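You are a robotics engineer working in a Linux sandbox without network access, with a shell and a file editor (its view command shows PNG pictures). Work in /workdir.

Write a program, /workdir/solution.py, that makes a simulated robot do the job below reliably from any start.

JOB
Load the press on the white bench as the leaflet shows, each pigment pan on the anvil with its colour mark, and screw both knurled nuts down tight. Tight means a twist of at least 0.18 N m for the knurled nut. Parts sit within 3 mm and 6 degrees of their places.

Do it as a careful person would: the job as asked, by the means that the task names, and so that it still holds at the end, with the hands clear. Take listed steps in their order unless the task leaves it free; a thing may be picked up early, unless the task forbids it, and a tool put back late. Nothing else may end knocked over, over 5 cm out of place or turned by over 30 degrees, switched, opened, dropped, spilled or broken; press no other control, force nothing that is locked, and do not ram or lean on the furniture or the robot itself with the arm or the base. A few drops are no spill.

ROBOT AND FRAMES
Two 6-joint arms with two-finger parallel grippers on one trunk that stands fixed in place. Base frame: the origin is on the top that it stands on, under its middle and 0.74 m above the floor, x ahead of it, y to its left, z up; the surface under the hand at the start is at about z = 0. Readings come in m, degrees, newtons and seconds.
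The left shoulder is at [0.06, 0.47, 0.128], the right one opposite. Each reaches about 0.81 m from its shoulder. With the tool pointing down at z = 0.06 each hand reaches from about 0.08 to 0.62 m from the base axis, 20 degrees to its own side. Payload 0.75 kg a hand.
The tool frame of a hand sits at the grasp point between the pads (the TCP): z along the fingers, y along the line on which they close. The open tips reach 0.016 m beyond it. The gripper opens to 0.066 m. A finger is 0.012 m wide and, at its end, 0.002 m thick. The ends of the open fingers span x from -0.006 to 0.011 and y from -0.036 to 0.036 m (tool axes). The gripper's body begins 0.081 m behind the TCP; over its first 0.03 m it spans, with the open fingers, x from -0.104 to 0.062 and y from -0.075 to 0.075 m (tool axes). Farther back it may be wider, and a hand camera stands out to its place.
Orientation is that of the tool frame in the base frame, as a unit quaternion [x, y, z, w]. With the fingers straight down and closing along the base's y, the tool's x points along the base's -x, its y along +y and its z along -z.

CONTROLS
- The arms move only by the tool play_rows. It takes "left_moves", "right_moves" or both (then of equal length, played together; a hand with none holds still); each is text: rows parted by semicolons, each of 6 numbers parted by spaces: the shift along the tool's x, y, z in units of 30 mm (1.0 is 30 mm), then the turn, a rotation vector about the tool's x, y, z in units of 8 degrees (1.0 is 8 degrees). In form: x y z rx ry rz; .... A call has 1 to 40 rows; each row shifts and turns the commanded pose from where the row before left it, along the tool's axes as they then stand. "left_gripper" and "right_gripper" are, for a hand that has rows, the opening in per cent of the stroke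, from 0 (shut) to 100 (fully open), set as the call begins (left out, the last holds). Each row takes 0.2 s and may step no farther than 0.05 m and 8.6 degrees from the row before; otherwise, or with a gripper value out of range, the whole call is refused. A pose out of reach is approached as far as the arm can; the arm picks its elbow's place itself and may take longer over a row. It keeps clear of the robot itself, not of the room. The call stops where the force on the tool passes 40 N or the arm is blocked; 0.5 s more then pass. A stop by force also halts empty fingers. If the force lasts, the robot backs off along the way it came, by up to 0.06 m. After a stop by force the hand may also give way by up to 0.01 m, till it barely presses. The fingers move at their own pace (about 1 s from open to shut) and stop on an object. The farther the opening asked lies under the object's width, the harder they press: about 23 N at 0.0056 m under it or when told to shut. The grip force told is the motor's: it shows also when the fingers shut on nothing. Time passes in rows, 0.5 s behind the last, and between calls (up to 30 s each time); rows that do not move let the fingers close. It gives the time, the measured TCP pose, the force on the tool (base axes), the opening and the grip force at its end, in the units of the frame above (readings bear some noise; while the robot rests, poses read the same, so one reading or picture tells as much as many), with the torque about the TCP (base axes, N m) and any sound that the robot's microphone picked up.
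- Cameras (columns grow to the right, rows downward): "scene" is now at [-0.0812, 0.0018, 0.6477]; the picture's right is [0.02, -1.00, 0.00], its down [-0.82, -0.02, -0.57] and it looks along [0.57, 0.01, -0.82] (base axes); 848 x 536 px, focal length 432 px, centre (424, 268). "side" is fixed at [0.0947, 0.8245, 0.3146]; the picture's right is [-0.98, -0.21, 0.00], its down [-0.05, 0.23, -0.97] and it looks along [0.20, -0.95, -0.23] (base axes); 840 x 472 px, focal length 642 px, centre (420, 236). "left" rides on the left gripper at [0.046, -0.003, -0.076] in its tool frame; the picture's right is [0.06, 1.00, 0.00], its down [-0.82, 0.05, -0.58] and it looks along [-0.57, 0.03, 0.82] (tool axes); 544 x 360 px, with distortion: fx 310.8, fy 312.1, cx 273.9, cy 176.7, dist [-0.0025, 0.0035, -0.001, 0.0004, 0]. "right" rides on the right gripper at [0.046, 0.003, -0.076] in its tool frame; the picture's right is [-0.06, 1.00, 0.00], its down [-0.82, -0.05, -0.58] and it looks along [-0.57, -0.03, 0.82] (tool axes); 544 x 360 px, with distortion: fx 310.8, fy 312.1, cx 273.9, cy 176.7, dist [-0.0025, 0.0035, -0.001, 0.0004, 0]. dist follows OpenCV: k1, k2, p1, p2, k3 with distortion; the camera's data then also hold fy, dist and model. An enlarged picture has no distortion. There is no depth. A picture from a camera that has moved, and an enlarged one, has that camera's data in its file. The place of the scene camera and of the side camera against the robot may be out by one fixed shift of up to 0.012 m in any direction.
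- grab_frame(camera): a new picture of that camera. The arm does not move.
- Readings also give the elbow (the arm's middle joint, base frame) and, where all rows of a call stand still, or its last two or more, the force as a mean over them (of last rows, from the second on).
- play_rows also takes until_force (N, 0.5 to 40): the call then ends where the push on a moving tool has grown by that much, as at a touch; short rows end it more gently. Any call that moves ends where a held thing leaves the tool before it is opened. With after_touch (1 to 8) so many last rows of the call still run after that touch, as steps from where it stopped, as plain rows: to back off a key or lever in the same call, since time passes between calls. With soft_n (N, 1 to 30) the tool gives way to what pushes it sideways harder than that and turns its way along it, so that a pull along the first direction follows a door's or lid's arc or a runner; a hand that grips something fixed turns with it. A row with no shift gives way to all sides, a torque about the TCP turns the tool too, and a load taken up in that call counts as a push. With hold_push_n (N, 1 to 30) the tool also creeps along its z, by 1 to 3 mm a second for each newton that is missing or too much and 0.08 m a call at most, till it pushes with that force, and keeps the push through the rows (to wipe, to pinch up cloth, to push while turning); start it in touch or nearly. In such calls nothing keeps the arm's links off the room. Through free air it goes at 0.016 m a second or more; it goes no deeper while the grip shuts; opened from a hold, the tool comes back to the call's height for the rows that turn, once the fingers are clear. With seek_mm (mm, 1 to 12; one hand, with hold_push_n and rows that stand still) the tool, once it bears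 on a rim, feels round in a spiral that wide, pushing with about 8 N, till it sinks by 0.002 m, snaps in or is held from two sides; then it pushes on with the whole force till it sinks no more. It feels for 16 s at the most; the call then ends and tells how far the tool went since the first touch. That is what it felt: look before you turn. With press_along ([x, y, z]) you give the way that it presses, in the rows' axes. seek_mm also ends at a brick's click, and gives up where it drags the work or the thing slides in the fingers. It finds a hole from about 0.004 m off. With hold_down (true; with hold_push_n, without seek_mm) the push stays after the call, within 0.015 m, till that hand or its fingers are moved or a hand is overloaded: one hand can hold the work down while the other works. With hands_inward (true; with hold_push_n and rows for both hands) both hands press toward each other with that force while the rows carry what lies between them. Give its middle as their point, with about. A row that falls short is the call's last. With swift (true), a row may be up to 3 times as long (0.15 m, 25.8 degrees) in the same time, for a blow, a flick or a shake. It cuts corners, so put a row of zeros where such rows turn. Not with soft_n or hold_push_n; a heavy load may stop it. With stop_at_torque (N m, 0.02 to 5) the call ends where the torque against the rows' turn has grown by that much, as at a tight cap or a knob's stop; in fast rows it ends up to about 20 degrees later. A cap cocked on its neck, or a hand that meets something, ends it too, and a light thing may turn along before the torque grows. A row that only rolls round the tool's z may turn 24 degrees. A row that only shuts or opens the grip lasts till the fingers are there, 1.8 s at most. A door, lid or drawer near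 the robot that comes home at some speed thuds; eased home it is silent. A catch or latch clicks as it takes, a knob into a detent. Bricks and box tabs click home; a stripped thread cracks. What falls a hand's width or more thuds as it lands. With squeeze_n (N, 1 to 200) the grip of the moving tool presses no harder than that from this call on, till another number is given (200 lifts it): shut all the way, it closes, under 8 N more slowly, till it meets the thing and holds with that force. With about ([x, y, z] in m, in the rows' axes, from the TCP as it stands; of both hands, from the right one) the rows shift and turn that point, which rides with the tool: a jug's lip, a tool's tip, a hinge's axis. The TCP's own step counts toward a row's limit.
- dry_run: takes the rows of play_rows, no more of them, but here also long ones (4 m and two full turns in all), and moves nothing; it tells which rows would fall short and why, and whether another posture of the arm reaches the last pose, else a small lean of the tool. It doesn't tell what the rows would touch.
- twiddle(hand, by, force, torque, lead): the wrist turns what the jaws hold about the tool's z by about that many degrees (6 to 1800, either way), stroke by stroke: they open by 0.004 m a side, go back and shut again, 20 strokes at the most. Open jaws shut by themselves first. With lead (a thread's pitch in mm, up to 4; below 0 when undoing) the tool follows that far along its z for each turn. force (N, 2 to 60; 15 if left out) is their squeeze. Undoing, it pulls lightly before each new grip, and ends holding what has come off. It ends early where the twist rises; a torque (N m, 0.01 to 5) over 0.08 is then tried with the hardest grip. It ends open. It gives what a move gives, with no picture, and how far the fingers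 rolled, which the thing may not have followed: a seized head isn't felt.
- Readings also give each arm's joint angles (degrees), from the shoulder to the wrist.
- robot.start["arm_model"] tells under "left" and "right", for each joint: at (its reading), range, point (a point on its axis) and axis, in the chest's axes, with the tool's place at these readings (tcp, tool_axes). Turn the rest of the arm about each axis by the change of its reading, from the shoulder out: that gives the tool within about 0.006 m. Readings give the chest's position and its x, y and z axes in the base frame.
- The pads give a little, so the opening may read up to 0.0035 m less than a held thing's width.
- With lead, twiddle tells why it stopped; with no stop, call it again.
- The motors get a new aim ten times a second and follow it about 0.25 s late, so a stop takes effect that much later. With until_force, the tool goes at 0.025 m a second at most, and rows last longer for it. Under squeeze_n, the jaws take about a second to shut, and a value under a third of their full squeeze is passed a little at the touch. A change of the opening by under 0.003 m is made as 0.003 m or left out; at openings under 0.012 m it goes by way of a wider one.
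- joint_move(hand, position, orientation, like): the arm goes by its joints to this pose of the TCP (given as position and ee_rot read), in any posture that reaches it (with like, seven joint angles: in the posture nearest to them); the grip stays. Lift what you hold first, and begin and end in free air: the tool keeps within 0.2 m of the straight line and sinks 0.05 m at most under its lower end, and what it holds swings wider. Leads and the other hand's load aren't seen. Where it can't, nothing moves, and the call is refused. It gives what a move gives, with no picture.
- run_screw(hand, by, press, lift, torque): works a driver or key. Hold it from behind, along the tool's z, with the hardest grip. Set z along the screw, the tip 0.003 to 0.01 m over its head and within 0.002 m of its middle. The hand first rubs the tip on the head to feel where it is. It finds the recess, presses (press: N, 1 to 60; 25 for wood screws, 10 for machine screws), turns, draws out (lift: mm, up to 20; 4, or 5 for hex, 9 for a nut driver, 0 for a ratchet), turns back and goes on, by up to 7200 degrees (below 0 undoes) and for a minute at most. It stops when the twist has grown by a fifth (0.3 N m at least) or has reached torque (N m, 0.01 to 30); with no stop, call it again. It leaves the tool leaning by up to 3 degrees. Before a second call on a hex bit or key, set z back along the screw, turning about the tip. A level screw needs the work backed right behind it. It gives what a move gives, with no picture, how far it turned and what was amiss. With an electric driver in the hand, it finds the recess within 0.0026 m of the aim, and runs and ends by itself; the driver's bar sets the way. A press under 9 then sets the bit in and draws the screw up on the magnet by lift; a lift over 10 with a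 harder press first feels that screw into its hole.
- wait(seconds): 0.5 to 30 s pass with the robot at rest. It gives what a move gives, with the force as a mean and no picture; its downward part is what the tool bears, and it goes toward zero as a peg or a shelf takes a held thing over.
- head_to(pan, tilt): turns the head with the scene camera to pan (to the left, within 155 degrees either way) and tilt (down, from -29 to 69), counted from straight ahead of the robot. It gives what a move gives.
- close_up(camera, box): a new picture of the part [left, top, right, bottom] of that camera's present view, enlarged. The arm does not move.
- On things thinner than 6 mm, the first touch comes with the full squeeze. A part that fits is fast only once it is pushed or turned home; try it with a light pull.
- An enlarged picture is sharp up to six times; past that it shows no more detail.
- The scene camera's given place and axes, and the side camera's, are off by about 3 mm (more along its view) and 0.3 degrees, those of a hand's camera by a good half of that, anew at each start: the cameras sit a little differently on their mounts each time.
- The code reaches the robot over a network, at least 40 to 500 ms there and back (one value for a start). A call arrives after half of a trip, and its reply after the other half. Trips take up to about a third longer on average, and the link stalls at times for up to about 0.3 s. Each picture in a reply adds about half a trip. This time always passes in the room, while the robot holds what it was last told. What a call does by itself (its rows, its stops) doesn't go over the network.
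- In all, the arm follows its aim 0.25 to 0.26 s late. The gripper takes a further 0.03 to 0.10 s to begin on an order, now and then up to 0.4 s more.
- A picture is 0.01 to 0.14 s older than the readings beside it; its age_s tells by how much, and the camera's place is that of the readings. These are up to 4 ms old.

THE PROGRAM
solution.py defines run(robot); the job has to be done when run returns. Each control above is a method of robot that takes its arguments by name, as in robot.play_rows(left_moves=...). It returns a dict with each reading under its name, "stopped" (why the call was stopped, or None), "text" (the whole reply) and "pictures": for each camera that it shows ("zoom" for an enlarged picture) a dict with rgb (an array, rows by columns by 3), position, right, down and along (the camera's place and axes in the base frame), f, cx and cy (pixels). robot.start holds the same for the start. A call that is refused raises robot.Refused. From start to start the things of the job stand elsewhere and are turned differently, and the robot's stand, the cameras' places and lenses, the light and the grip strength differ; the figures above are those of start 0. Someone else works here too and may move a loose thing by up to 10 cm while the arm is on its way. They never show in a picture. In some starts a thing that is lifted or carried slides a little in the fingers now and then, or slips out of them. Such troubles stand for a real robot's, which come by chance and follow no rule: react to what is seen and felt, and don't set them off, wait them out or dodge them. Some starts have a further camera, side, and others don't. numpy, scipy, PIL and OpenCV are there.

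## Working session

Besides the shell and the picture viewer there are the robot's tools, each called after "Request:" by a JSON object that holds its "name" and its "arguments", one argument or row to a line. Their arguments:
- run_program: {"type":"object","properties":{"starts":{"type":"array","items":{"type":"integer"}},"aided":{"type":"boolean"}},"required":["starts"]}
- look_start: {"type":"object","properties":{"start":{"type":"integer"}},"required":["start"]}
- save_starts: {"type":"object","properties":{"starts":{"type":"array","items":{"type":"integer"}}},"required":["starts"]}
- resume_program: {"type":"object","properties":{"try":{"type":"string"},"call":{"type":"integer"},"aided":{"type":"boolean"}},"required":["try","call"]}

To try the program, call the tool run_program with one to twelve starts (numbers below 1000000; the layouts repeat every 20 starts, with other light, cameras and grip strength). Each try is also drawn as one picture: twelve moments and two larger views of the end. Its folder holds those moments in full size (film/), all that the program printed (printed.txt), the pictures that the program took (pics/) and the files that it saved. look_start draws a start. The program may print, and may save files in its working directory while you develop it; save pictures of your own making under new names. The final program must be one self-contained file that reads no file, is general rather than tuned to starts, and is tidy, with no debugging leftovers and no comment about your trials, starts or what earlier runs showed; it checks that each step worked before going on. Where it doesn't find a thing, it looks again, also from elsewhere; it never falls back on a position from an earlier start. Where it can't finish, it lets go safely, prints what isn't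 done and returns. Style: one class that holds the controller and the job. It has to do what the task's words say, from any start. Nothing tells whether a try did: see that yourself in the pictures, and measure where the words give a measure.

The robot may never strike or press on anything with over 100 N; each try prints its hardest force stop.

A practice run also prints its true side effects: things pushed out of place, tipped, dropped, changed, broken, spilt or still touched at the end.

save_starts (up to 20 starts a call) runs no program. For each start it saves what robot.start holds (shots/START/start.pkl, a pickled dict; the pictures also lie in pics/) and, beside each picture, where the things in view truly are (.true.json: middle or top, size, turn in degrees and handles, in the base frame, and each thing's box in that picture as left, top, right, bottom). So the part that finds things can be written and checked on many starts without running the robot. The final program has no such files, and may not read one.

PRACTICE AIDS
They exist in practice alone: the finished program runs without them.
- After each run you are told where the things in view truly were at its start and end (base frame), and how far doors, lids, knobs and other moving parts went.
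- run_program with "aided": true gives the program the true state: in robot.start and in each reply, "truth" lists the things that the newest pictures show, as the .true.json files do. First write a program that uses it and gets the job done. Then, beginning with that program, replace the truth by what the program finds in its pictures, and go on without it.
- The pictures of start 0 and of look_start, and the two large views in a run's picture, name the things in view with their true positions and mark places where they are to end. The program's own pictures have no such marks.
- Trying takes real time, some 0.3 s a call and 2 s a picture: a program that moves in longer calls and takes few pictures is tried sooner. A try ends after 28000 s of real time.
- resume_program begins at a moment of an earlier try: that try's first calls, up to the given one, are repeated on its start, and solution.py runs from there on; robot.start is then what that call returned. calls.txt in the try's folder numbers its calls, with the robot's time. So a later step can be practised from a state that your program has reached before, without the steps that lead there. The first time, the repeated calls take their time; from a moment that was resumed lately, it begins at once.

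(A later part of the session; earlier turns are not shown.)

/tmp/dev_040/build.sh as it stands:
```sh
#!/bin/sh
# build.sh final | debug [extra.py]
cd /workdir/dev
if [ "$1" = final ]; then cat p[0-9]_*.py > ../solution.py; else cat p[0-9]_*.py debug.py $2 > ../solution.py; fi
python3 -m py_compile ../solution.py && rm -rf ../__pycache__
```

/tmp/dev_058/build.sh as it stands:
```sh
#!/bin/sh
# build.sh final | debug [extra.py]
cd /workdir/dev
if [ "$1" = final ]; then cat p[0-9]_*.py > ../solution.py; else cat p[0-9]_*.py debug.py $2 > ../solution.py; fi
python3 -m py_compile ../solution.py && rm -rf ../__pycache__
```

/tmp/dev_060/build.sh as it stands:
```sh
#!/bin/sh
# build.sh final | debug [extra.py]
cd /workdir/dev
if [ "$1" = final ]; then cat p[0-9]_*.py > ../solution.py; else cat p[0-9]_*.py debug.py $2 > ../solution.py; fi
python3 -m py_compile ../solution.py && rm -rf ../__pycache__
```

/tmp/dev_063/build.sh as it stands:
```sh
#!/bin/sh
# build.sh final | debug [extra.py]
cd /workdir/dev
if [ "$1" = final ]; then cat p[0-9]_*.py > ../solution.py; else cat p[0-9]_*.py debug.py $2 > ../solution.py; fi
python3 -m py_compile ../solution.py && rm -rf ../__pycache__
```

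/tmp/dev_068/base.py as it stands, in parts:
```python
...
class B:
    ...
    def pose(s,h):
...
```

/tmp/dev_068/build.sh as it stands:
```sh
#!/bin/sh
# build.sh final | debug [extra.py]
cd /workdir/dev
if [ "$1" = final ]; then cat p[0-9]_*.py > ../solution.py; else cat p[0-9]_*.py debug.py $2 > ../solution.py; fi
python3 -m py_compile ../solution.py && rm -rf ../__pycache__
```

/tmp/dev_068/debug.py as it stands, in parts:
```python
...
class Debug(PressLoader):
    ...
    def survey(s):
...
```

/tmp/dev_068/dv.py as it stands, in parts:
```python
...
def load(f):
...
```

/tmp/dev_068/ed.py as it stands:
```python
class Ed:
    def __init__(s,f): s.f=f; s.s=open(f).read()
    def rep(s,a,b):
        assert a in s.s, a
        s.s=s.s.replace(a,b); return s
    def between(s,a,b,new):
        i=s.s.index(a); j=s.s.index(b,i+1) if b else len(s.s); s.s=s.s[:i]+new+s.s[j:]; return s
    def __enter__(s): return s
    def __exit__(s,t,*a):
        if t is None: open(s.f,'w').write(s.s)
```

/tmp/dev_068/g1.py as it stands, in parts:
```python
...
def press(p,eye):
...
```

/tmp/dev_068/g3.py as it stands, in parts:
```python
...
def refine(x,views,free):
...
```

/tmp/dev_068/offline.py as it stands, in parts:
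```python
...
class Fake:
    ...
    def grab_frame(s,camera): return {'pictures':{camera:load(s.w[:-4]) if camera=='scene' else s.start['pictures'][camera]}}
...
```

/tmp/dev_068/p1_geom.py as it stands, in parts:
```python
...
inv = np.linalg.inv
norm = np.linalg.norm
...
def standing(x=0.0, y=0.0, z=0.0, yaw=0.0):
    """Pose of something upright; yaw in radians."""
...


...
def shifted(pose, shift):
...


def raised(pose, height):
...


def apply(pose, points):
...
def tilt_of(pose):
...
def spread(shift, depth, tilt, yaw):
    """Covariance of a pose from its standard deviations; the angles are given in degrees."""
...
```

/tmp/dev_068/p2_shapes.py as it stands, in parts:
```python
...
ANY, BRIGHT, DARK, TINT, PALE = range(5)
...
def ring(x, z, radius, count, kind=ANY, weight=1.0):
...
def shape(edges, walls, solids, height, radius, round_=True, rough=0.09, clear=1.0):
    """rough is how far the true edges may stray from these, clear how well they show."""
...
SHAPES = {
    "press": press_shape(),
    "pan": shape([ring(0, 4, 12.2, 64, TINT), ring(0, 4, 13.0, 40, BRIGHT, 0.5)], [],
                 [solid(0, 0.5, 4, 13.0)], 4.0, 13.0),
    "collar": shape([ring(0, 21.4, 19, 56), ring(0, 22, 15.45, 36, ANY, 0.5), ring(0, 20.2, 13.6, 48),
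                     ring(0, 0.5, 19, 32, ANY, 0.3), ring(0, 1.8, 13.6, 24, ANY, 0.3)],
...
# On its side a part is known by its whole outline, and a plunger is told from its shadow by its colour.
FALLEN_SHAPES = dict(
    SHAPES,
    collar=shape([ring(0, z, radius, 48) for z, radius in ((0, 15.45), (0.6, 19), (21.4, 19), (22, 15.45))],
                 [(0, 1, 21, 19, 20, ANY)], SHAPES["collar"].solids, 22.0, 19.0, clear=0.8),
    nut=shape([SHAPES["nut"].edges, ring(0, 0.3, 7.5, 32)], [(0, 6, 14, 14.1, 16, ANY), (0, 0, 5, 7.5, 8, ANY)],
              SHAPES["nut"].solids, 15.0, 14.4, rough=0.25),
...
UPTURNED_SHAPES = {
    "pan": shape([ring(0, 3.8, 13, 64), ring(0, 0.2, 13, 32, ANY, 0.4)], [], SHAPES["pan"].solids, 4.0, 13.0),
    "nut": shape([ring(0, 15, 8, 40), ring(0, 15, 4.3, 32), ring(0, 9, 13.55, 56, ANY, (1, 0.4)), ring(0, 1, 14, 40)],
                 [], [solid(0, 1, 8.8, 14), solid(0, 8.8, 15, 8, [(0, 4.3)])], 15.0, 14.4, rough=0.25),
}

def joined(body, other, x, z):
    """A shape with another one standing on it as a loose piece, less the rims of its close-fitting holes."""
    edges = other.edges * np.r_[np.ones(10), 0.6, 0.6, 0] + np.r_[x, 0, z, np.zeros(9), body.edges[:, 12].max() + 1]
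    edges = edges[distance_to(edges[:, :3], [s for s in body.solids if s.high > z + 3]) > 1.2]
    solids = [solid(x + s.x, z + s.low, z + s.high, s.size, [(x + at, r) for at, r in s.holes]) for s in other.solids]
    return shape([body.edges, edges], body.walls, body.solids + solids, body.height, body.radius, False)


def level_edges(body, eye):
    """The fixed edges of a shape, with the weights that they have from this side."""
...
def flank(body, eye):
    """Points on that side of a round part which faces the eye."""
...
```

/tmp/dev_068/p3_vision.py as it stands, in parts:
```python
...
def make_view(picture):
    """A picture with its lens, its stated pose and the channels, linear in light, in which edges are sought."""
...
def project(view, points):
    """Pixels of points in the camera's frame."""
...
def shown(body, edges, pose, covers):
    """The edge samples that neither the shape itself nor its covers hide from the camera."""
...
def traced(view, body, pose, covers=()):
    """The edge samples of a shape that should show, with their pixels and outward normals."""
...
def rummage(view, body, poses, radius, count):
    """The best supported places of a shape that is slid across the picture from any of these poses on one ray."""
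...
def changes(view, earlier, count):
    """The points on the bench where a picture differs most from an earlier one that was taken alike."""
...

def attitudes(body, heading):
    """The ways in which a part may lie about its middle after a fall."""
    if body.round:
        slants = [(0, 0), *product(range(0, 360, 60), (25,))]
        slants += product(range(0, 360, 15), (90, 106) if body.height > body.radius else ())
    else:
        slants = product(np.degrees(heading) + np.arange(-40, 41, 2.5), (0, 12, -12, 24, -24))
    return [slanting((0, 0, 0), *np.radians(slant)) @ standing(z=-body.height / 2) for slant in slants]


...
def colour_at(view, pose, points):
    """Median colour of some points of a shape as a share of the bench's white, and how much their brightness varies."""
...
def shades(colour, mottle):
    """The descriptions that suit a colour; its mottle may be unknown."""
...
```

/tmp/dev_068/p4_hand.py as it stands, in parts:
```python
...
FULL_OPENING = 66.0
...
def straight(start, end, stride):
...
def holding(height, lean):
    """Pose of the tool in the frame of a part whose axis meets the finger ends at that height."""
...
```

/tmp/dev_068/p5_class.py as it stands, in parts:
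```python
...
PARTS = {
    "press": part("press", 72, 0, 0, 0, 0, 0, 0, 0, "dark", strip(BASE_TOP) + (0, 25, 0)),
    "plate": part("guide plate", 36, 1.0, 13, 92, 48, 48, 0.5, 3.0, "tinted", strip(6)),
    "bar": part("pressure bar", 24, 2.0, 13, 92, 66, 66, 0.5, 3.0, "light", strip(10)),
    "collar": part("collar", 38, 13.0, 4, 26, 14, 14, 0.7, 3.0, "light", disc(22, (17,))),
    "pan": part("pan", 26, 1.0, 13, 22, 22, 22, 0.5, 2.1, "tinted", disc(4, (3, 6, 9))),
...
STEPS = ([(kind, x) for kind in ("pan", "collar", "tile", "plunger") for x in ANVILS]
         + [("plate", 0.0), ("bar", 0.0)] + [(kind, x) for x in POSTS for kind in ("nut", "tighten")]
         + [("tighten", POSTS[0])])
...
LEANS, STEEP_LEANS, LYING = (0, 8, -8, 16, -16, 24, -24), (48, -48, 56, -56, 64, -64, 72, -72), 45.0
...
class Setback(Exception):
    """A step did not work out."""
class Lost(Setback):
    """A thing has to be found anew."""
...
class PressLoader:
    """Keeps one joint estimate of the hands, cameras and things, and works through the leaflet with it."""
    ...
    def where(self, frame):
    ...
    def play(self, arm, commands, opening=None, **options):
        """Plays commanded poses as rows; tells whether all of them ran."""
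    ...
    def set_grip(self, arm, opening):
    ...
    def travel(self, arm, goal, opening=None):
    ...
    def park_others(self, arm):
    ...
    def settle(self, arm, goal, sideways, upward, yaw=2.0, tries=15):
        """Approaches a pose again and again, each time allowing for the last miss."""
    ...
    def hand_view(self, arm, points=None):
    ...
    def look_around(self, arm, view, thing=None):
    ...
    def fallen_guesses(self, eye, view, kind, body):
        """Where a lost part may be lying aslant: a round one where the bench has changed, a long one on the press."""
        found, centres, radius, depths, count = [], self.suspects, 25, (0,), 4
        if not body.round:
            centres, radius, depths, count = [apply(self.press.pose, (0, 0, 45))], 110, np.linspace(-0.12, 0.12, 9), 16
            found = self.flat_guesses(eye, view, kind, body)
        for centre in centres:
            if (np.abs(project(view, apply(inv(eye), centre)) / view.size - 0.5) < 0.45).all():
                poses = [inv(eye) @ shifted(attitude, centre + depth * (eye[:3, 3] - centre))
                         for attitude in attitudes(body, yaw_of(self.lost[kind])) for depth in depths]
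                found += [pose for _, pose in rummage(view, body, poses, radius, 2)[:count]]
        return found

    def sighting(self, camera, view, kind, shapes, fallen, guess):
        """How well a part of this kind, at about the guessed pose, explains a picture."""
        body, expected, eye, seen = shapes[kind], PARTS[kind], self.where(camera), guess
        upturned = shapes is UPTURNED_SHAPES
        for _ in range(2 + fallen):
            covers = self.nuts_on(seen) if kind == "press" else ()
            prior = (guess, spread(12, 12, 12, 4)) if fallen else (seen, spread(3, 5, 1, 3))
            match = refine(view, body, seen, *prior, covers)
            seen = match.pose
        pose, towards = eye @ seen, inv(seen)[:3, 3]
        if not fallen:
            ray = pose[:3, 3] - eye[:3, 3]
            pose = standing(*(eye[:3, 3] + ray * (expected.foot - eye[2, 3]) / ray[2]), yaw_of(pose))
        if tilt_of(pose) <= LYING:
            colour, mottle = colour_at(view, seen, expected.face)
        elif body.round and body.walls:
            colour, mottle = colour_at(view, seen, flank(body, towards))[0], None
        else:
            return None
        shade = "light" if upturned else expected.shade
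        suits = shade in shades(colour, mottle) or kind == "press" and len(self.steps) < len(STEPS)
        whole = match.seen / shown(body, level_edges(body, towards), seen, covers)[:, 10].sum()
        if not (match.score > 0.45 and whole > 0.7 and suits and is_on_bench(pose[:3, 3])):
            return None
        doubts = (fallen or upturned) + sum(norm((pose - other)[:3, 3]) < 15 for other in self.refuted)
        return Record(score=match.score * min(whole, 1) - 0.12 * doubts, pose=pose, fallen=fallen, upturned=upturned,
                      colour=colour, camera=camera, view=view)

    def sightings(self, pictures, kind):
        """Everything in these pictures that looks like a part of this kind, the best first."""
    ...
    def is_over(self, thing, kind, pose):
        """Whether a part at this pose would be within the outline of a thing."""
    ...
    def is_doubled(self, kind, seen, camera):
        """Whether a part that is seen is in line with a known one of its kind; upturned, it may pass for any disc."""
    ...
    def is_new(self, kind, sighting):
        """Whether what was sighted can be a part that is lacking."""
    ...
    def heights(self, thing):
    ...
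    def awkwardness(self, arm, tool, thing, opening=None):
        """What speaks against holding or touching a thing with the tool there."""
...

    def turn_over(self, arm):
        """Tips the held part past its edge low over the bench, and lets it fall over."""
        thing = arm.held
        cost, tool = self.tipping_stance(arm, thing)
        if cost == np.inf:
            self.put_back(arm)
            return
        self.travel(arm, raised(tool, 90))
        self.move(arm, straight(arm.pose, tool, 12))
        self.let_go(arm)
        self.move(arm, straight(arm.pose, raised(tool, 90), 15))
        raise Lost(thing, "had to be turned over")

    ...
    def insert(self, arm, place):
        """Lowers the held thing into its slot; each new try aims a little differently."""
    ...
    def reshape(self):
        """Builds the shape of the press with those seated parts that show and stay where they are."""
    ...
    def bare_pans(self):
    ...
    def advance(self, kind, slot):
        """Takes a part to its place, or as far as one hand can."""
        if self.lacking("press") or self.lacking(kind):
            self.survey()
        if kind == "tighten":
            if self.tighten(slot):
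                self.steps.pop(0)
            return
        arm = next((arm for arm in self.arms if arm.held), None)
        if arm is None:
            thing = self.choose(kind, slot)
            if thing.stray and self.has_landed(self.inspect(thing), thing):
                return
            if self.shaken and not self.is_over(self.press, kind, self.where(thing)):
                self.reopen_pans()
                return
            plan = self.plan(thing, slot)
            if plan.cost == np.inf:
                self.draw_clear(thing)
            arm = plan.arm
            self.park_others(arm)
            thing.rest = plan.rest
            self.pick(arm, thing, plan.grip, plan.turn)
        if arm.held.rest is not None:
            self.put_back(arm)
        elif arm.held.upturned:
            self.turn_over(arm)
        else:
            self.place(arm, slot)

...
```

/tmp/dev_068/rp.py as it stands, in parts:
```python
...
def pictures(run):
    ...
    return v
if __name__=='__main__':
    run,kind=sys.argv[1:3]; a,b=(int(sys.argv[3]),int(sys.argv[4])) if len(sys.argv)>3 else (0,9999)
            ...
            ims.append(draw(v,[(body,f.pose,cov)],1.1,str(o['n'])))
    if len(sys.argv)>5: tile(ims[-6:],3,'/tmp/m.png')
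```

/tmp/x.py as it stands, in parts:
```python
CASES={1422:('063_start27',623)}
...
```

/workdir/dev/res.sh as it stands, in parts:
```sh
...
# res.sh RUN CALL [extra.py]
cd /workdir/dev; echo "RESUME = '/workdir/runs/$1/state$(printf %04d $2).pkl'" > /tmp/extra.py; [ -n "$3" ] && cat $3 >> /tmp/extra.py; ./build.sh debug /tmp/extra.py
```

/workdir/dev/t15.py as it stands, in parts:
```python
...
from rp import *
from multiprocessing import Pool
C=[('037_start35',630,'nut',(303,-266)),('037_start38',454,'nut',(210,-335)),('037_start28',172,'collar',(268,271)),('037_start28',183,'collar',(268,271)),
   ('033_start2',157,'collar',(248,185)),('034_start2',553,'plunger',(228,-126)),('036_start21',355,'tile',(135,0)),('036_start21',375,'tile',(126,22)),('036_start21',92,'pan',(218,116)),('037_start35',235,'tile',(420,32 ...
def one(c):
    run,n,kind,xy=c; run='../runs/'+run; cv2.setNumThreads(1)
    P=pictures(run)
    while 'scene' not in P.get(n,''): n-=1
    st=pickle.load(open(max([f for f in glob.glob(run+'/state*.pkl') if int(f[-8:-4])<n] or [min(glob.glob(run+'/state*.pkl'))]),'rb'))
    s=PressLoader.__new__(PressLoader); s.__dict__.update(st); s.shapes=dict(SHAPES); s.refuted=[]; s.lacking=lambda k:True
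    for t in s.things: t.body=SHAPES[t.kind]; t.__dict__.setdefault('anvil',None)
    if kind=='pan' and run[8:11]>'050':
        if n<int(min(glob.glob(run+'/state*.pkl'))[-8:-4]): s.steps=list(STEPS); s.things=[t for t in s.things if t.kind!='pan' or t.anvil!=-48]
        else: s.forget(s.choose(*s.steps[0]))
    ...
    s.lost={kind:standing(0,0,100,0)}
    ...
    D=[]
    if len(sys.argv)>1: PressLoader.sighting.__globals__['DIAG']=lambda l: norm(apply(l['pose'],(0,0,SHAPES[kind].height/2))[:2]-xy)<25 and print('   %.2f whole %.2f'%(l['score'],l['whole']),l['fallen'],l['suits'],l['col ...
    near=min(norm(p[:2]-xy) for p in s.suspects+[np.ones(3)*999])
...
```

```bash
cd /workdir/dev; cat > /tmp/e4.py <<'EOF'
import sys; sys.path.insert(0, '/workdir/dev')
from ed import Ed
with Ed('/workdir/dev/p3_vision.py') as e:
    e.rep("(90, 106) if body.height > body.radius else ())", "(60, 85) if is_disc(body) else (90, 106))")
with Ed('/workdir/dev/p2_shapes.py') as e:
    e.rep('''FALLEN_SHAPES = dict(
    SHAPES,
''', '''FALLEN_SHAPES = dict(
    SHAPES,
    pan=shape([ring(0, 4, 12.2, 64, TINT), ring(0, 3.8, 13, 40, ANY, 0.5), ring(0, 0.2, 13, 40, ANY, 0.5)], [],
              SHAPES["pan"].solids, 4.0, 13.0),
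''')
    e.rep('''def joined(body''', '''def is_disc(body):
    return body.round and not body.walls and body.height < body.radius


def joined(body''')
with Ed('/workdir/dev/p5_class.py') as e:
    e.rep('''        if tilt_of(pose) <= LYING:
            colour, mottle = colour_at(view, seen, expected.face)
''', '''        if tilt_of(pose) <= LYING or is_disc(body):
            colour, mottle = colour_at(view, seen, expected.face)
''')
EOF
python3 /tmp/e4.py
cat > t27.py <<'EOF'
# on-edge discs: sightings in given pictures
from rp import *
from multiprocessing import Pool
class FakeR: pass
def state(run):
    st=pickle.load(open(sorted(glob.glob(run+'/state*.pkl'))[0],'rb'))
    s=PressLoader.__new__(PressLoader); s.__dict__.update(st); return s
def one(c):
    run,n,kind,xy,ref=c; run='../runs/'+run; cv2.setNumThreads(1)
    P=pictures(run); s=state('../runs/'+ref); s.shapes=dict(SHAPES); s.refuted=[]; s.lacking=lambda k:True
    for t in s.things: t.body=SHAPES[t.kind]
    s.steps=list(STEPS); s.things=[t for t in s.things if t.kind!='pan']; s.is_new=lambda k,f: not s.is_doubled(k,f,f.camera)
    s.lost={kind:standing(0,0,100,0)}
    first=min(k for k in P if 'scene' in P[k]); w=make_view(load(P[n])); s.suspects=changes(w,make_view(load(P[first])),25)
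    s.head.pose=w.pose; t=time.time()
    near=min(norm(p[:2]-xy) for p in s.suspects+[np.ones(3)*999])
    F=[f for f in s.sightings([(s.head,make_view(load(P[n+k]))) for k in (1,2,3)],kind) if f.fallen and s.is_new(kind,f)]
    mid=lambda f:apply(f.pose,(0,0,SHAPES[kind].height/2))[:2]
    fmt=lambda f:'%.2f%s%s t%.0f h%.0f'%(f.score,'F'*f.fallen+'U'*f.upturned,f.pose[:3,3].round().astype(int).tolist(),tilt_of(f.pose),np.degrees(np.arctan2(f.pose[1,2],f.pose[0,2])))
    return '%s %d %s susp%.0f/%d %.0fs\n  TRUE %s\n  FALSE %s'%(run[8:],n,kind,near,len(s.suspects),time.time()-t,'; '.join([fmt(f) for f in F if norm(mid(f)-xy)<28][:5]),'; '.join([fmt(f) for f in F if norm(mid(f)-xy)>=28][:5]))
C=[('069_start101',68,'pan',(290,11),'063_start21'),('069_start101',103,'pan',(290,11),'063_start21'),('063_start24',45,'pan',(225,-10),'063_start24'),('063_start24',80,'pan',(225,-10),'063_start24')]
if __name__=='__main__':
    for l in Pool(2).imap(one,C): print(l)
EOF
grep -n "import time\|^import" dv.py | head -3; python3 - <<'EOF'
import os; os.chdir('/workdir/dev'); import sys; sys.path.insert(0,'.')
from rp import *
P=pictures('../runs/063_start24'); print([k for k in P if 'scene' in P[k] and k<150])
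EOF
sed -i 's/^from multiprocessing/import time\nfrom multiprocessing/' t27.py; python3 t27.py
```

```text
1:import os,json,pickle,glob,sys,time
[122, 115, 87, 80, 52, 45, 18]
069_start101 68 pan susp13/12 7s
  TRUE 
  FALSE 0.68FU[440, 545, 31] t61 h110; 0.64FU[333, 313, 8] t68 h97; 0.61FU[468, 561, 21] t60 h109; 0.61F[237, -72, 24] t2 h35; 0.61F[238, -73, 21] t2 h79
069_start101 103 pan susp13/16 7s
  TRUE 
  FALSE 0.70FU[259, 20, 2] t87 h-82; 0.69FU[259, 20, 2] t87 h-83; 0.68FU[268, -52, 37] t84 h72; 0.66FU[308, 310, 7] t68 h97; 0.66FU[329, 307, 20] t68 h97
063_start24 45 pan susp22/3 4s
  TRUE 0.37F[227, -7, 26] t85 h-133; 0.36F[226, -7, 27] t85 h-134; 0.36F[226, -7, 28] t86 h-136; 0.35F[222, -12, 24] t55 h67
  FALSE 
063_start24 80 pan susp22/14 6s
  TRUE 0.37F[226, -7, 27] t85 h-135; 0.36F[226, -7, 27] t86 h-136; 0.36F[226, -7, 27] t85 h-135; 0.36F[223, -12, 24] t56 h68
  FALSE 0.51FU[178, 116, 61] t61 h-2; 0.49FU[198, 129, 12] t65 h-2; 0.49FU[178, 116, 62] t61 h-2; 0.43FU[414, 551, 20] t83 h139; 0.39FU[197, 125, 21] t64 h14
```

```bash
cd /workdir/dev; cat > t28.py <<'EOF'
from rp import *
ims=[]
for run,n,xy in (('069_start101',68,(290,11)),('063_start24',45,(225,-10))):
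    run='../runs/'+run; P=pictures(run); first=min(k for k in P if 'scene' in P[k]); w=make_view(load(P[n])); S=changes(w,make_view(load(P[first])),25)
    c=min(S,key=lambda p:norm(p[:2]-xy)); print('suspect',c.round(),[p.round().tolist() for p in S][:4]); v=make_view(load(P[n+2])); eye=v.pose
    for shapes in (FALLEN_SHAPES,UPTURNED_SHAPES):
        body=shapes['pan']; poses=[inv(eye)@shifted(a,c) for a in attitudes(body,0)]
        for sc,g in rummage(v,body,poses,25,2)[:4]:
            seen=g
            for _ in range(3): m=refine(v,body,seen,g,spread(12,12,12,4)); seen=m.pose
            p=eye@seen; t=inv(seen)[:3,3]; col=colour_at(v,seen,PARTS['pan'].face)
            print('%.2f'%sc,'%.2f'%m.score,'whole %.2f'%(m.seen/shown(body,level_edges(body,t),seen,())[:,10].sum()),p[:3,3].round(),'t%.0f'%tilt_of(p),col[0].round(2),'%.2f'%col[1],shades(*col),'facing %.2f'%(t[2]/norm(t)))
            im=np.clip((v.rgb/255)**.75*255,0,255).astype(np.uint8); u=project(v,apply(inv(eye),c)).astype(int); K=4
            im=cv2.resize(im[u[1]-45:u[1]+45,u[0]-45:u[0]+45],None,fx=K,fy=K,interpolation=cv2.INTER_CUBIC)
            for q in (traced(v,body,seen).pixels-(u-45)+.5)*K-.5: cv2.circle(im,(int(q[0]),int(q[1])),1,(0,255,255),-1)
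            ims.append(im)
cv2.imwrite('/tmp/m.png',np.vstack([np.hstack(ims[i:i+4]) for i in range(0,len(ims),4)])[...,::-1])
EOF
python3 t28.py
```

```text
suspect [277.  10.  20.] [[277.0, 10.0, 20.0], [184.0, 226.0, 20.0], [202.0, 83.0, 20.0], [463.0, 562.0, 20.0]]
2.28 0.78 whole 1.00 [294.  14.   4.] t90 [0.32 0.14 0.47] 0.47 [] facing 0.38
2.11 0.73 whole 1.00 [290.  19.   1.] t49 [0.33 0.14 0.49] 0.45 [] facing 0.39
1.95 0.78 whole 1.00 [294.  14.   5.] t90 [0.32 0.14 0.47] 0.47 [] facing 0.39
1.86 0.72 whole 1.00 [290.  19.   0.] t49 [0.32 0.14 0.48] 0.43 [] facing 0.39
3.22 0.72 whole 0.62 [264.  21.   9.] t87 [0.67 0.67 0.67] 0.23 ['light'] facing 0.01
3.16 0.76 whole 0.64 [253.  19.   5.] t87 [0.71 0.71 0.71] 0.10 ['light'] facing 0.01
2.97 0.57 whole 1.00 [284.  16.  22.] t65 [0.57 0.54 0.52] 0.59 [] facing -0.08
2.89 0.65 whole 1.00 [281.   7.  21.] t83 [0.41 0.34 0.51] 0.59 [] facing 0.59
suspect [247.  -7.  20.] [[-13.0, 351.0, 20.0], [261.0, 174.0, 20.0], [247.0, -7.0, 20.0]]
4.21 0.48 whole 1.00 [226.  -7.  27.] t85 [0.73 0.41 1.04] 0.04 ['tinted'] facing 0.38
3.51 0.49 whole 1.00 [227.  -7.  26.] t85 [0.73 0.41 1.04] 0.04 ['tinted'] facing 0.39
3.48 0.47 whole 1.00 [222. -12.  24.] t55 [0.73 0.42 1.04] 0.04 ['tinted'] facing 0.38
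3.16 0.48 whole 1.00 [226.  -7.  28.] t86 [0.73 0.41 1.04] 0.03 ['tinted'] facing 0.38
3.54 0.57 whole 1.00 [233.  -6.  15.] t82 [0.73 0.41 1.04] 0.05 ['tinted'] facing 0.46
3.39 0.58 whole 1.00 [233.  -6.  15.] t82 [0.73 0.41 1.04] 0.05 ['tinted'] facing 0.46
2.84 0.57 whole 1.00 [228. -11.  13.] t47 [0.73 0.42 1.04] 0.06 ['tinted'] facing 0.46
2.78 0.65 whole 1.00 [232. -10.   8.] t92 [0.73 0.42 1.04] 0.15 ['tinted'] facing -0.34
```

View /tmp/m.png

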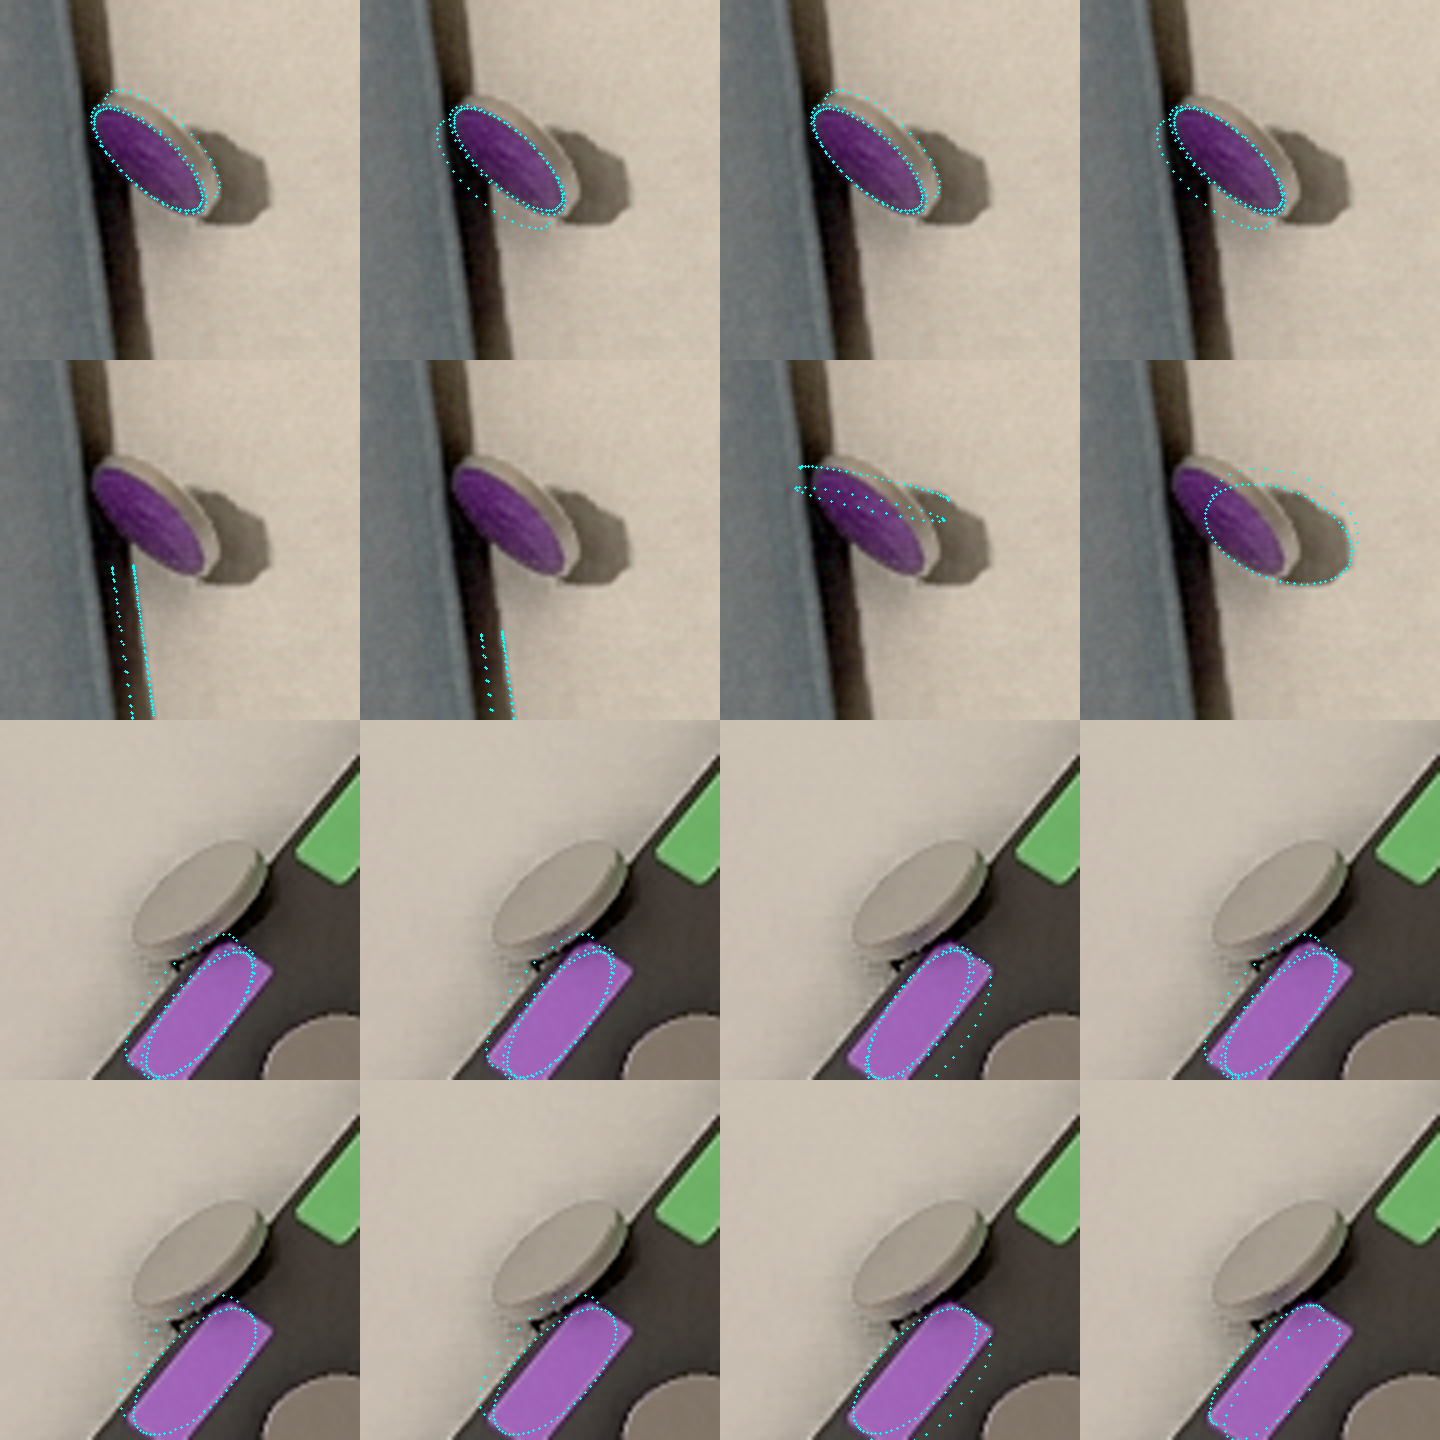

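```bash
cd /workdir/dev; cat > /tmp/e5.py <<'EOF'
import sys; sys.path.insert(0, '/workdir/dev')
from ed import Ed
with Ed('/workdir/dev/p3_vision.py') as e:
    e.rep('''def attitudes(body''', '''def is_edge_on(body, pose):
    """Whether a disc at this pose in the camera's frame shows too little of its face to be known."""
    return is_disc(body) and pose[:3, 2] @ pose[:3, 3] > -0.22 * norm(pose[:3, 3])


def attitudes(body''')
with Ed('/workdir/dev/p5_class.py') as e:
    e.rep("found, centres, radius, depths, count = [], self.suspects, 25, (0,), 4", "found, centres, radii, depths, count = [], self.suspects, (9, 25) if is_disc(body) else (25,), (0,), 4")
    e.rep("centres, radius, depths, count = [apply(self.press.pose, (0, 0, 45))], 110, np.linspace(-0.12, 0.12, 9), 16", "centres, radii, depths, count = [apply(self.press.pose, (0, 0, 45))], [110], np.linspace(-0.12, 0.12, 9), 16")
    e.rep('''        for centre in centres:
            if (np.abs''', '''        for centre, radius in product(centres, radii):
            if (np.abs''')
    e.rep('''                found += [pose for _, pose in rummage(view, body, poses, radius, 2)[:count]]
''', '''                poses = [pose for pose in poses if not is_edge_on(body, pose)]
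                found += [pose for _, pose in rummage(view, body, poses, radius, 2)[:count]]
''')
    e.between('''        if tilt_of(pose) <= LYING or is_disc(body):''', '''        shade = "light"''', '''        lying = tilt_of(pose) > LYING
        if lying and not body.round or is_edge_on(body, seen):
            return None
        colour, mottle = colour_at(view, seen, flank(body, towards) if lying and body.walls else expected.face)
''')
    e.rep('''        suits = shade in shades(colour, mottle) or kind''', '''        suits = shade in shades(colour, None if lying else mottle) or kind''')
    e.rep("doubts = (fallen or upturned) + sum(", "doubts = (fallen or upturned) + (lying and is_disc(body) and shade == \"light\")\n        doubts += sum(")
    e.rep('''    def turn_over(self, arm):''', '''    def topple(self, thing):
        """Sweeps the shut fingers across the top of a disc that stands on its edge, away from what it leans on."""
        def cost(arm, tools, way):
            return sum(self.awkwardness(arm, tool, thing, 3) + 3 * tool[2, 0] ** 2 for tool in tools) + 4 * (way != best)

        facing = thing.pose[:3, 2] * (1, 1, 0) / norm(thing.pose[:2, 2])
        top = np.r_[apply(thing.pose, (0, 0, thing.body.height / 2))[:2], self.heights(thing).max() - 6.5]
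        best = -1 if tilt_of(thing.pose) > 80 and not thing.upturned else 1
        sweeps = [(arm, [standing(*(top + way * far * facing), turn) @ holding(0, lean) for far in (-20, 22)], way)
                  for arm, way, turn, lean in product(self.arms, (1, -1), np.radians(range(0, 360, 30)), LEANS)]
        arm, (start, end), way = min(sweeps, key=lambda sweep: cost(*sweep))
        if cost(arm, (start, end), way) == np.inf:
            raise Lost(thing, "stands on its edge where no hand can get at it")
        self.park_others(arm)
        self.travel(arm, raised(start, 50), FULL_OPENING)
        self.look_around(arm, self.hand_view(arm))
        self.set_grip(arm, 3)
        self.settle(arm, start, 2, 1.5)
        self.play(arm, straight(arm.command, shifted(arm.command, (end - start)[:3, 3]), 4))
        raise Lost(thing, "had to be toppled")

    def turn_over(self, arm):''')
    e.rep('''            if self.shaken and not self.is_over(''', '''            if is_disc(thing.body) and tilt_of(self.where(thing)) > LYING:
                self.topple(thing)
            if self.shaken and not self.is_over(''')
EOF
python3 /tmp/e5.py; python3 t27.py;  time python3 t15.py | cut -c1-200
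```

```text
069_start101 68 pan susp13/12 10s
  TRUE 0.66F[294, 14, 5] t90 h142; 0.66F[294, 14, 5] t90 h142; 0.66F[294, 14, 4] t90 h142; 0.66F[294, 14, 4] t90 h142; 0.61F[291, 19, -1] t49 h-58
  FALSE 0.61F[237, -72, 24] t2 h35; 0.61F[237, -72, 24] t2 h35; 0.61F[238, -73, 21] t3 h81; 0.61F[238, -73, 21] t3 h81; 0.60F[243, -74, 21] t56 h169
069_start101 103 pan susp13/16 10s
  TRUE 0.65F[294, 14, 4] t91 h142; 0.65F[294, 14, 4] t91 h142; 0.65F[294, 14, 4] t91 h142; 0.65F[294, 14, 4] t91 h142; 0.60F[290, 19, 1] t49 h-58
  FALSE 0.61F[239, -73, 20] t1 h81; 0.61F[239, -73, 20] t1 h81; 0.61F[239, -73, 20] t1 h68; 0.61F[239, -73, 20] t1 h68; 0.61F[238, -73, 22] t1 h41
063_start24 45 pan susp22/3 4s
  TRUE 0.46FU[251, -7, 20] t82 h-147; 0.37F[227, -7, 26] t84 h-133; 0.37F[222, -7, 37] t88 h-139; 0.37F[227, -7, 25] t84 h-133; 0.37F[224, -7, 32] t86 h-136
  FALSE 
063_start24 80 pan susp22/14 9s
  TRUE 0.44FU[251, -7, 20] t82 h-147; 0.37F[223, -7, 35] t88 h-138; 0.36F[225, -7, 29] t86 h-136; 0.36F[226, -7, 26] t85 h-134; 0.36F[227, -7, 25] t85 h-135
  FALSE 0.34FU[279, 179, -16] t73 h-178; 0.34FU[279, 179, -16] t73 h-178; 0.34FU[279, 179, -15] t73 h-178; 0.34FU[279, 179, -15] t73 h-178
037_start35 630 nut susp61 TRUE 0.77[303, -266, 4] t0; 0.76[303, -266, 4] t0 | FALSE 0.52F[231, 122, 79] t79; 0.50F[228, 121, 84] t79
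037_start38 454 nut susp17 TRUE 0.79[210, -335, 4] t0; 0.66F[210, -336, 3] t1 | FALSE 0.53F[227, -73, 12] t103; 0.45F[334, -102, -6] t106
037_start28 172 collar susp5 TRUE 0.53F[249, 254, 24] t89; 0.53F[249, 253, 25] t89 | FALSE 
037_start28 183 collar susp5 TRUE 0.52F[250, 254, 23] t88; 0.52F[266, 269, 24] t92 | FALSE 
033_start2 154 collar susp2 TRUE 0.60F[244, 186, 23] t90; 0.58F[243, 185, 26] t90 | FALSE 
034_start2 553 plunger susp19 TRUE 0.61F[225, -125, 16] t109; 0.60F[225, -125, 15] t109 | FALSE 0.81[216, -349, 4] t0
036_start21 355 tile susp17 TRUE 0.70[125, -2, 10] t0; 0.63F[132, -3, -7] t18 | FALSE 0.48[189, 218, 10] t0; 0.34F[208, 154, -18] t26
036_start21 375 tile susp13 TRUE 0.66[119, 21, 10] t0; 0.64F[125, 22, -2] t8 | FALSE 0.48[189, 218, 10] t0; 0.36F[199, 229, -20] t26
036_start21 92 pan susp9 TRUE 0.92[216, 115, 13] t0; 0.92[216, 115, 13] t0 | FALSE 
037_start35 235 tile susp80 TRUE 0.85[420, 325, 10] t0 | FALSE 
037_start27 761 nut susp46 TRUE 0.76[269, -225, 4] t0; 0.75[268, -226, 4] t0 | FALSE 0.50F[456, 233, -6] t108; 0.49F[441, 232, -5] t107
037_start34 111 collar susp10 TRUE 0.73[267, 280, 4] t0; 0.72[267, 280, 4] t0 | FALSE 0.43F[276, 287, 9] t109; 0.34F[308, 52, 67] t105
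058_start63 494 nut susp6 TRUE  | FALSE 0.47F[371, 60, 18] t105; 0.46F[374, 60, 15] t105
058_start67 96 pan susp8 TRUE 0.75FU[307, 318, 4] t1; 0.75FU[309, 319, 1] t1 | FALSE 0.25FU[295, 287, -10] t79; 0.25FU[295, 287, -10] t78
063_start20 49 pan susp4 TRUE 0.74FU[265, -2, -6] t5; 0.63FU[268, -2, -4] t63 | FALSE 0.76U[284, 209, 13] t0; 0.74U[284, 209, 13] t0
063_start22 106 pan susp3 TRUE 0.65FU[335, 30, 15] t21; 0.52FU[341, 30, 18] t89 | FALSE 0.30FU[375, 124, 17] t78; 0.29FU[372, 122, 0] t75
063_start24 45 pan susp20 TRUE  | FALSE 0.76U[305, 221, 13] t0; 0.73U[305, 221, 13] t0
063_start22 43 pan susp112 TRUE 0.83[225, 245, 13] t0; 0.82[225, 245, 13] t0 | FALSE 
063_start21 150 pan susp7 TRUE 0.93[239, 35, 13] t0; 0.73F[240, 35, 10] t1 | FALSE 0.32FU[215, 155, -19] t65; 0.32FU[215, 155, -19] t65
real	1m33.624s
user	2m53.859s
sys	0m1.264s
```

```bash
cd /workdir/dev; cat > t29.py <<'EOF'
from rp import *
for run in sys.argv[1:]:
    P=pictures('../runs/'+run); pickle.dump(load(P[min(k for k in P if 'scene' in P[k])]),open('../runs/%s/first.pkl'%run,'wb'))
EOF
python3 t29.py 069_start101 063_start24; cat > fresh.py <<'EOF'

# resume without a state: CASES = {time: (run, number of steps done)}; the next step's part is lost
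def prepare(s):
    run, done = CASES[min(CASES, key=lambda t: abs(t - R.start['time_s']))]
    PressLoader.prepare(s)
    s.first = STEPS[done]; s.steps = STEPS[done + 1:]
    s.untouched = make_view(pickle.load(open('/workdir/runs/%s/first.pkl' % run, 'rb')))
    s.survey()
    s.steps.insert(0, s.first); s.reshape(); s.lost[s.first[0]] = raised(s.press.pose, 100); s.shaken = bool(s.bare_pans())
Debug.prepare = prepare
_install = Debug.install
def install(s, kind, slot):
    if s.first not in s.steps: raise Setback('test over')
    _install(s, kind, slot)
Debug.install = install
EOF
grep "^64 " ../runs/069_start101/calls.txt; grep "^42 " ../runs/063_start24/calls.txt; (echo "CASES={159:('069_start101',1),98:('063_start24',0)}"; cat fresh.py) > /tmp/x.py; ./build.sh debug /tmp/x.py
```

```text
64 159.1 s play_rows
42 98.5 s play_rows
```

Request:
{"name": "resume_program", "arguments": {
  "try": "runs/069_start101",
  "call": 66
}}

```text
start 101: the program crashed; ended at 166 s after 0 calls; force stops 0; side effects: none; picture: runs/070_start101/film.png
truly, at the start (base frame, m): three pan press middle [0.287, -0.091, 0.046], turned -18.0 degrees; pan of loose green pigment middle [0.209, 0.081, 0.015], turned -82.0 degrees; die collar middle [0.269, 0.234, 0.015], turned -82.0 degrees; pressing tile middle [0.348, 0.244, 0.014], turned -82.0 degrees; brass plunger middle [0.208, -0.362, 0.021], turned -85.0 degrees; pan of loose purple pigment middle [0.19, 0.223, 0.015], turned -82.0 degrees; die collar middle [0.278, 0.162, 0.015], turned -82.0 degrees; pressing tile middle [0.358, 0.173, 0.014], turned -82.0 degrees; brass plunger middle [0.213, -0.421, 0.021], turned -85.0 degrees; pan of loose orange pigment middle [0.199, 0.152, 0.015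], turned -82.0 degrees; die collar middle [0.288, 0.091, 0.015], turned -82.0 degrees; pressing tile middle [0.367, 0.101, 0.014], turned -82.0 degrees; brass plunger middle [0.218, -0.481, 0.021], turned -85.0 degrees; guide plate middle [0.329, -0.411, 0.022], turned -85.0 degrees; pressure bar middle [0.397, -0.405, 0.018], turned -85.0 degrees; knurled nut middle [0.262, -0.377, 0.012], turned -85.0 degrees
truly, at the end (base frame, m): three pan press middle [0.287, -0.091, 0.046], turned -18.0 degrees; pan of loose green pigment middle [0.242, -0.077, 0.024], turned 4.0 degrees; die collar middle [0.269, 0.234, 0.015], turned -82.0 degrees; pressing tile middle [0.348, 0.244, 0.014], turned -82.0 degrees; brass plunger middle [0.208, -0.362, 0.021], turned -85.0 degrees; pan of loose purple pigment middle [0.29, 0.011, 0.013], turned -129.0 degrees; die collar middle [0.278, 0.162, 0.015], turned -82.0 degrees; pressing tile middle [0.358, 0.173, 0.014], turned -82.0 degrees; brass plunger middle [0.213, -0.421, 0.021], turned -85.0 degrees; pan of loose orange pigment middle [0.199, 0.152, 0.015], turned -82.0 degrees; die collar middle [0.288, 0.091, 0.015], turned -82.0 degrees; pressing tile middle [0.367, 0.101, 0.014], turned -82.0 degrees; brass plunger middle [0.218, -0.481, 0.021], turned -85.0 degrees; guide plate middle [0.329, -0.411, 0.022], turned -85.0 degrees; pressure bar middle [0.397, -0.405, 0.018], turned -85.0 degrees; knurled nut middle [0.262, -0.377, 0.012], turned -85.0 degrees
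Traceback (most recent call last):
  File "solution.py", line 2186, in run
    R = Counting(robot); d = Debug.__new__(Debug) if 'RESUME' in globals() else Debug(R); d.robot = R
                                                                                ~~~~~^^^
  File "solution.py", line 866, in __init__
    self.arms = [self.new_arm(name) for name in ("left", "right")]
                 ~~~~~~~~~~~~^^^^^^
  File "solution.py", line 880, in new_arm
    held=None, parked=False, rising=False, wide=make_view(start["pictures"][name]))
                                                          ~~~~~~~~~~~~~~~~~^^^^^^
KeyError: 'left'
```

Request:
{"name": "resume_program", "arguments": {
  "try": "runs/063_start24",
  "call": 43
}}

```text
start 24: the program crashed; ended at 103 s after 0 calls; force stops 0; side effects: none; picture: runs/071_start24/film.png
truly, at the start (base frame, m): three pan press middle [0.22, -0.041, 0.046], turned 144.0 degrees; pan of loose green pigment middle [0.269, 0.169, 0.015], turned -92.0 degrees; die collar middle [0.354, 0.31, 0.015], turned -92.0 degrees; pressing tile middle [0.434, 0.308, 0.014], turned -92.0 degrees; brass plunger middle [0.262, -0.247, 0.021], turned -92.0 degrees; pan of loose purple pigment middle [0.274, 0.313, 0.015], turned -92.0 degrees; die collar middle [0.351, 0.238, 0.015], turned -92.0 degrees; pressing tile middle [0.431, 0.236, 0.014], turned -92.0 degrees; brass plunger middle [0.259, -0.307, 0.021], turned -92.0 degrees; pan of loose orange pigment middle [0.271, 0.241, 0.015], turned -92.0 degrees; die collar middle [0.349, 0.166, 0.015], turned -92.0 degrees; pressing tile middle [0.429, 0.164, 0.014], turned -92.0 degrees; brass plunger middle [0.257, -0.367, 0.021], turned -92.0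 degrees; guide plate middle [0.376, -0.312, 0.022], turned -92.0 degrees; pressure bar middle [0.444, -0.315, 0.018], turned -92.0 degrees; knurled nut middle [0.314, -0.269, 0.012], turned -92.0 degrees
truly, at the end (base frame, m): three pan press middle [0.22, -0.041, 0.046], turned 144.0 degrees; pan of loose green pigment middle [0.26, -0.018, 0.01], turned 70.0 degrees; die collar middle [0.354, 0.31, 0.015], turned -92.0 degrees; pressing tile middle [0.434, 0.308, 0.014], turned -92.0 degrees; brass plunger middle [0.262, -0.247, 0.021], turned -92.0 degrees; pan of loose purple pigment middle [0.274, 0.313, 0.015], turned -92.0 degrees; die collar middle [0.351, 0.238, 0.015], turned -92.0 degrees; pressing tile middle [0.431, 0.236, 0.014], turned -92.0 degrees; brass plunger middle [0.259, -0.307, 0.021], turned -92.0 degrees; pan of loose orange pigment middle [0.271, 0.241, 0.015], turned -92.0 degrees; die collar middle [0.349, 0.166, 0.015], turned -92.0 degrees; pressing tile middle [0.429, 0.164, 0.014], turned -92.0 degrees; brass plunger middle [0.257, -0.367, 0.021], turned -92.0 degrees; guide plate middle [0.376, -0.312, 0.022], turned -92.0 degrees; pressure bar middle [0.444, -0.315, 0.018], turned -92.0 degrees; knurled nut middle [0.314, -0.269, 0.012], turned -92.0 degrees
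Traceback (most recent call last):
  File "solution.py", line 2186, in run
    R = Counting(robot); d = Debug.__new__(Debug) if 'RESUME' in globals() else Debug(R); d.robot = R
                                                                                ~~~~~^^^
  File "solution.py", line 866, in __init__
    self.arms = [self.new_arm(name) for name in ("left", "right")]
                 ~~~~~~~~~~~~^^^^^^
  File "solution.py", line 880, in new_arm
    held=None, parked=False, rising=False, wide=make_view(start["pictures"][name]))
                                                          ~~~~~~~~~~~~~~~~~^^^^^^
KeyError: 'left'
```

```bash
cd /workdir/dev; for r in ../runs/070_* ../runs/071_*; do echo == $r; python3 sm.py $r 0 3000 'NOTE|SETBACK|STEP|SEATED|PLAN|!!' | cut -c1-130 | head -40; done
```

```text
== ../runs/070_start101
== ../runs/071_start24
```

```bash
cd /workdir/dev; cat >> fresh.py <<'EOF'
_run = run
def run(robot):
    robot.start['pictures'] = {c: robot.grab_frame(camera=c)['pictures'][c] for c in ('left', 'right', 'scene')}
    _run(robot)
EOF
(echo "CASES={159:('069_start101',1),98:('063_start24',0)}"; cat fresh.py) > /tmp/x.py; ./build.sh debug /tmp/x.py
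```

```text
(no output)
```

Request:
{"name": "resume_program", "arguments": {
  "try": "runs/069_start101",
  "call": 66
}}

```text
start 101: the program ran to its end; ended at 554 s after 146 calls; force stops 0; side effects: none; picture: runs/072_start101/film.png
truly, at the start (base frame, m): three pan press middle [0.287, -0.091, 0.046], turned -18.0 degrees; pan of loose green pigment middle [0.209, 0.081, 0.015], turned -82.0 degrees; die collar middle [0.269, 0.234, 0.015], turned -82.0 degrees; pressing tile middle [0.348, 0.244, 0.014], turned -82.0 degrees; brass plunger middle [0.208, -0.362, 0.021], turned -85.0 degrees; pan of loose purple pigment middle [0.19, 0.223, 0.015], turned -82.0 degrees; die collar middle [0.278, 0.162, 0.015], turned -82.0 degrees; pressing tile middle [0.358, 0.173, 0.014], turned -82.0 degrees; brass plunger middle [0.213, -0.421, 0.021], turned -85.0 degrees; pan of loose orange pigment middle [0.199, 0.152, 0.015], turned -82.0 degrees; die collar middle [0.288, 0.091, 0.015], turned -82.0 degrees; pressing tile middle [0.367, 0.101, 0.014], turned -82.0 degrees; brass plunger middle [0.218, -0.481, 0.021], turned -85.0 degrees; guide plate middle [0.329, -0.411, 0.022], turned -85.0 degrees; pressure bar middle [0.397, -0.405, 0.018], turned -85.0 degrees; knurled nut middle [0.262, -0.377, 0.012], turned -85.0 degrees
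truly, at the end (base frame, m): three pan press middle [0.287, -0.091, 0.046], turned -18.0 degrees; pan of loose green pigment middle [0.242, -0.077, 0.024], turned 4.0 degrees; die collar middle [0.269, 0.234, 0.015], turned -82.0 degrees; pressing tile middle [0.348, 0.244, 0.014], turned -82.0 degrees; brass plunger middle [0.208, -0.362, 0.021], turned -85.0 degrees; pan of loose purple pigment middle [0.287, -0.091, 0.024], turned 96.0 degrees; die collar middle [0.278, 0.162, 0.015], turned -82.0 degrees; pressing tile middle [0.358, 0.173, 0.014], turned -82.0 degrees; brass plunger middle [0.213, -0.421, 0.021], turned -85.0 degrees; pan of loose orange pigment middle [0.199, 0.152, 0.015], turned -82.0 degrees; die collar middle [0.288, 0.091, 0.015], turned -82.0 degrees; pressing tile middle [0.367, 0.101, 0.014], turned -82.0 degrees; brass plunger middle [0.218, -0.481, 0.021], turned -85.0 degrees; guide plate middle [0.329, -0.411, 0.022], turned -85.0 degrees; pressure bar middle [0.397, -0.405, 0.018], turned -85.0 degrees; knurled nut middle [0.262, -0.377, 0.012], turned -85.0 degrees
Not finished (test over). Still to do: pan, collar, collar, collar, tile, tile, tile, plunger, plunger, plunger, guide plate, pressure bar, knurled nut, tightening, knurled nut, tightening, tightening
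```

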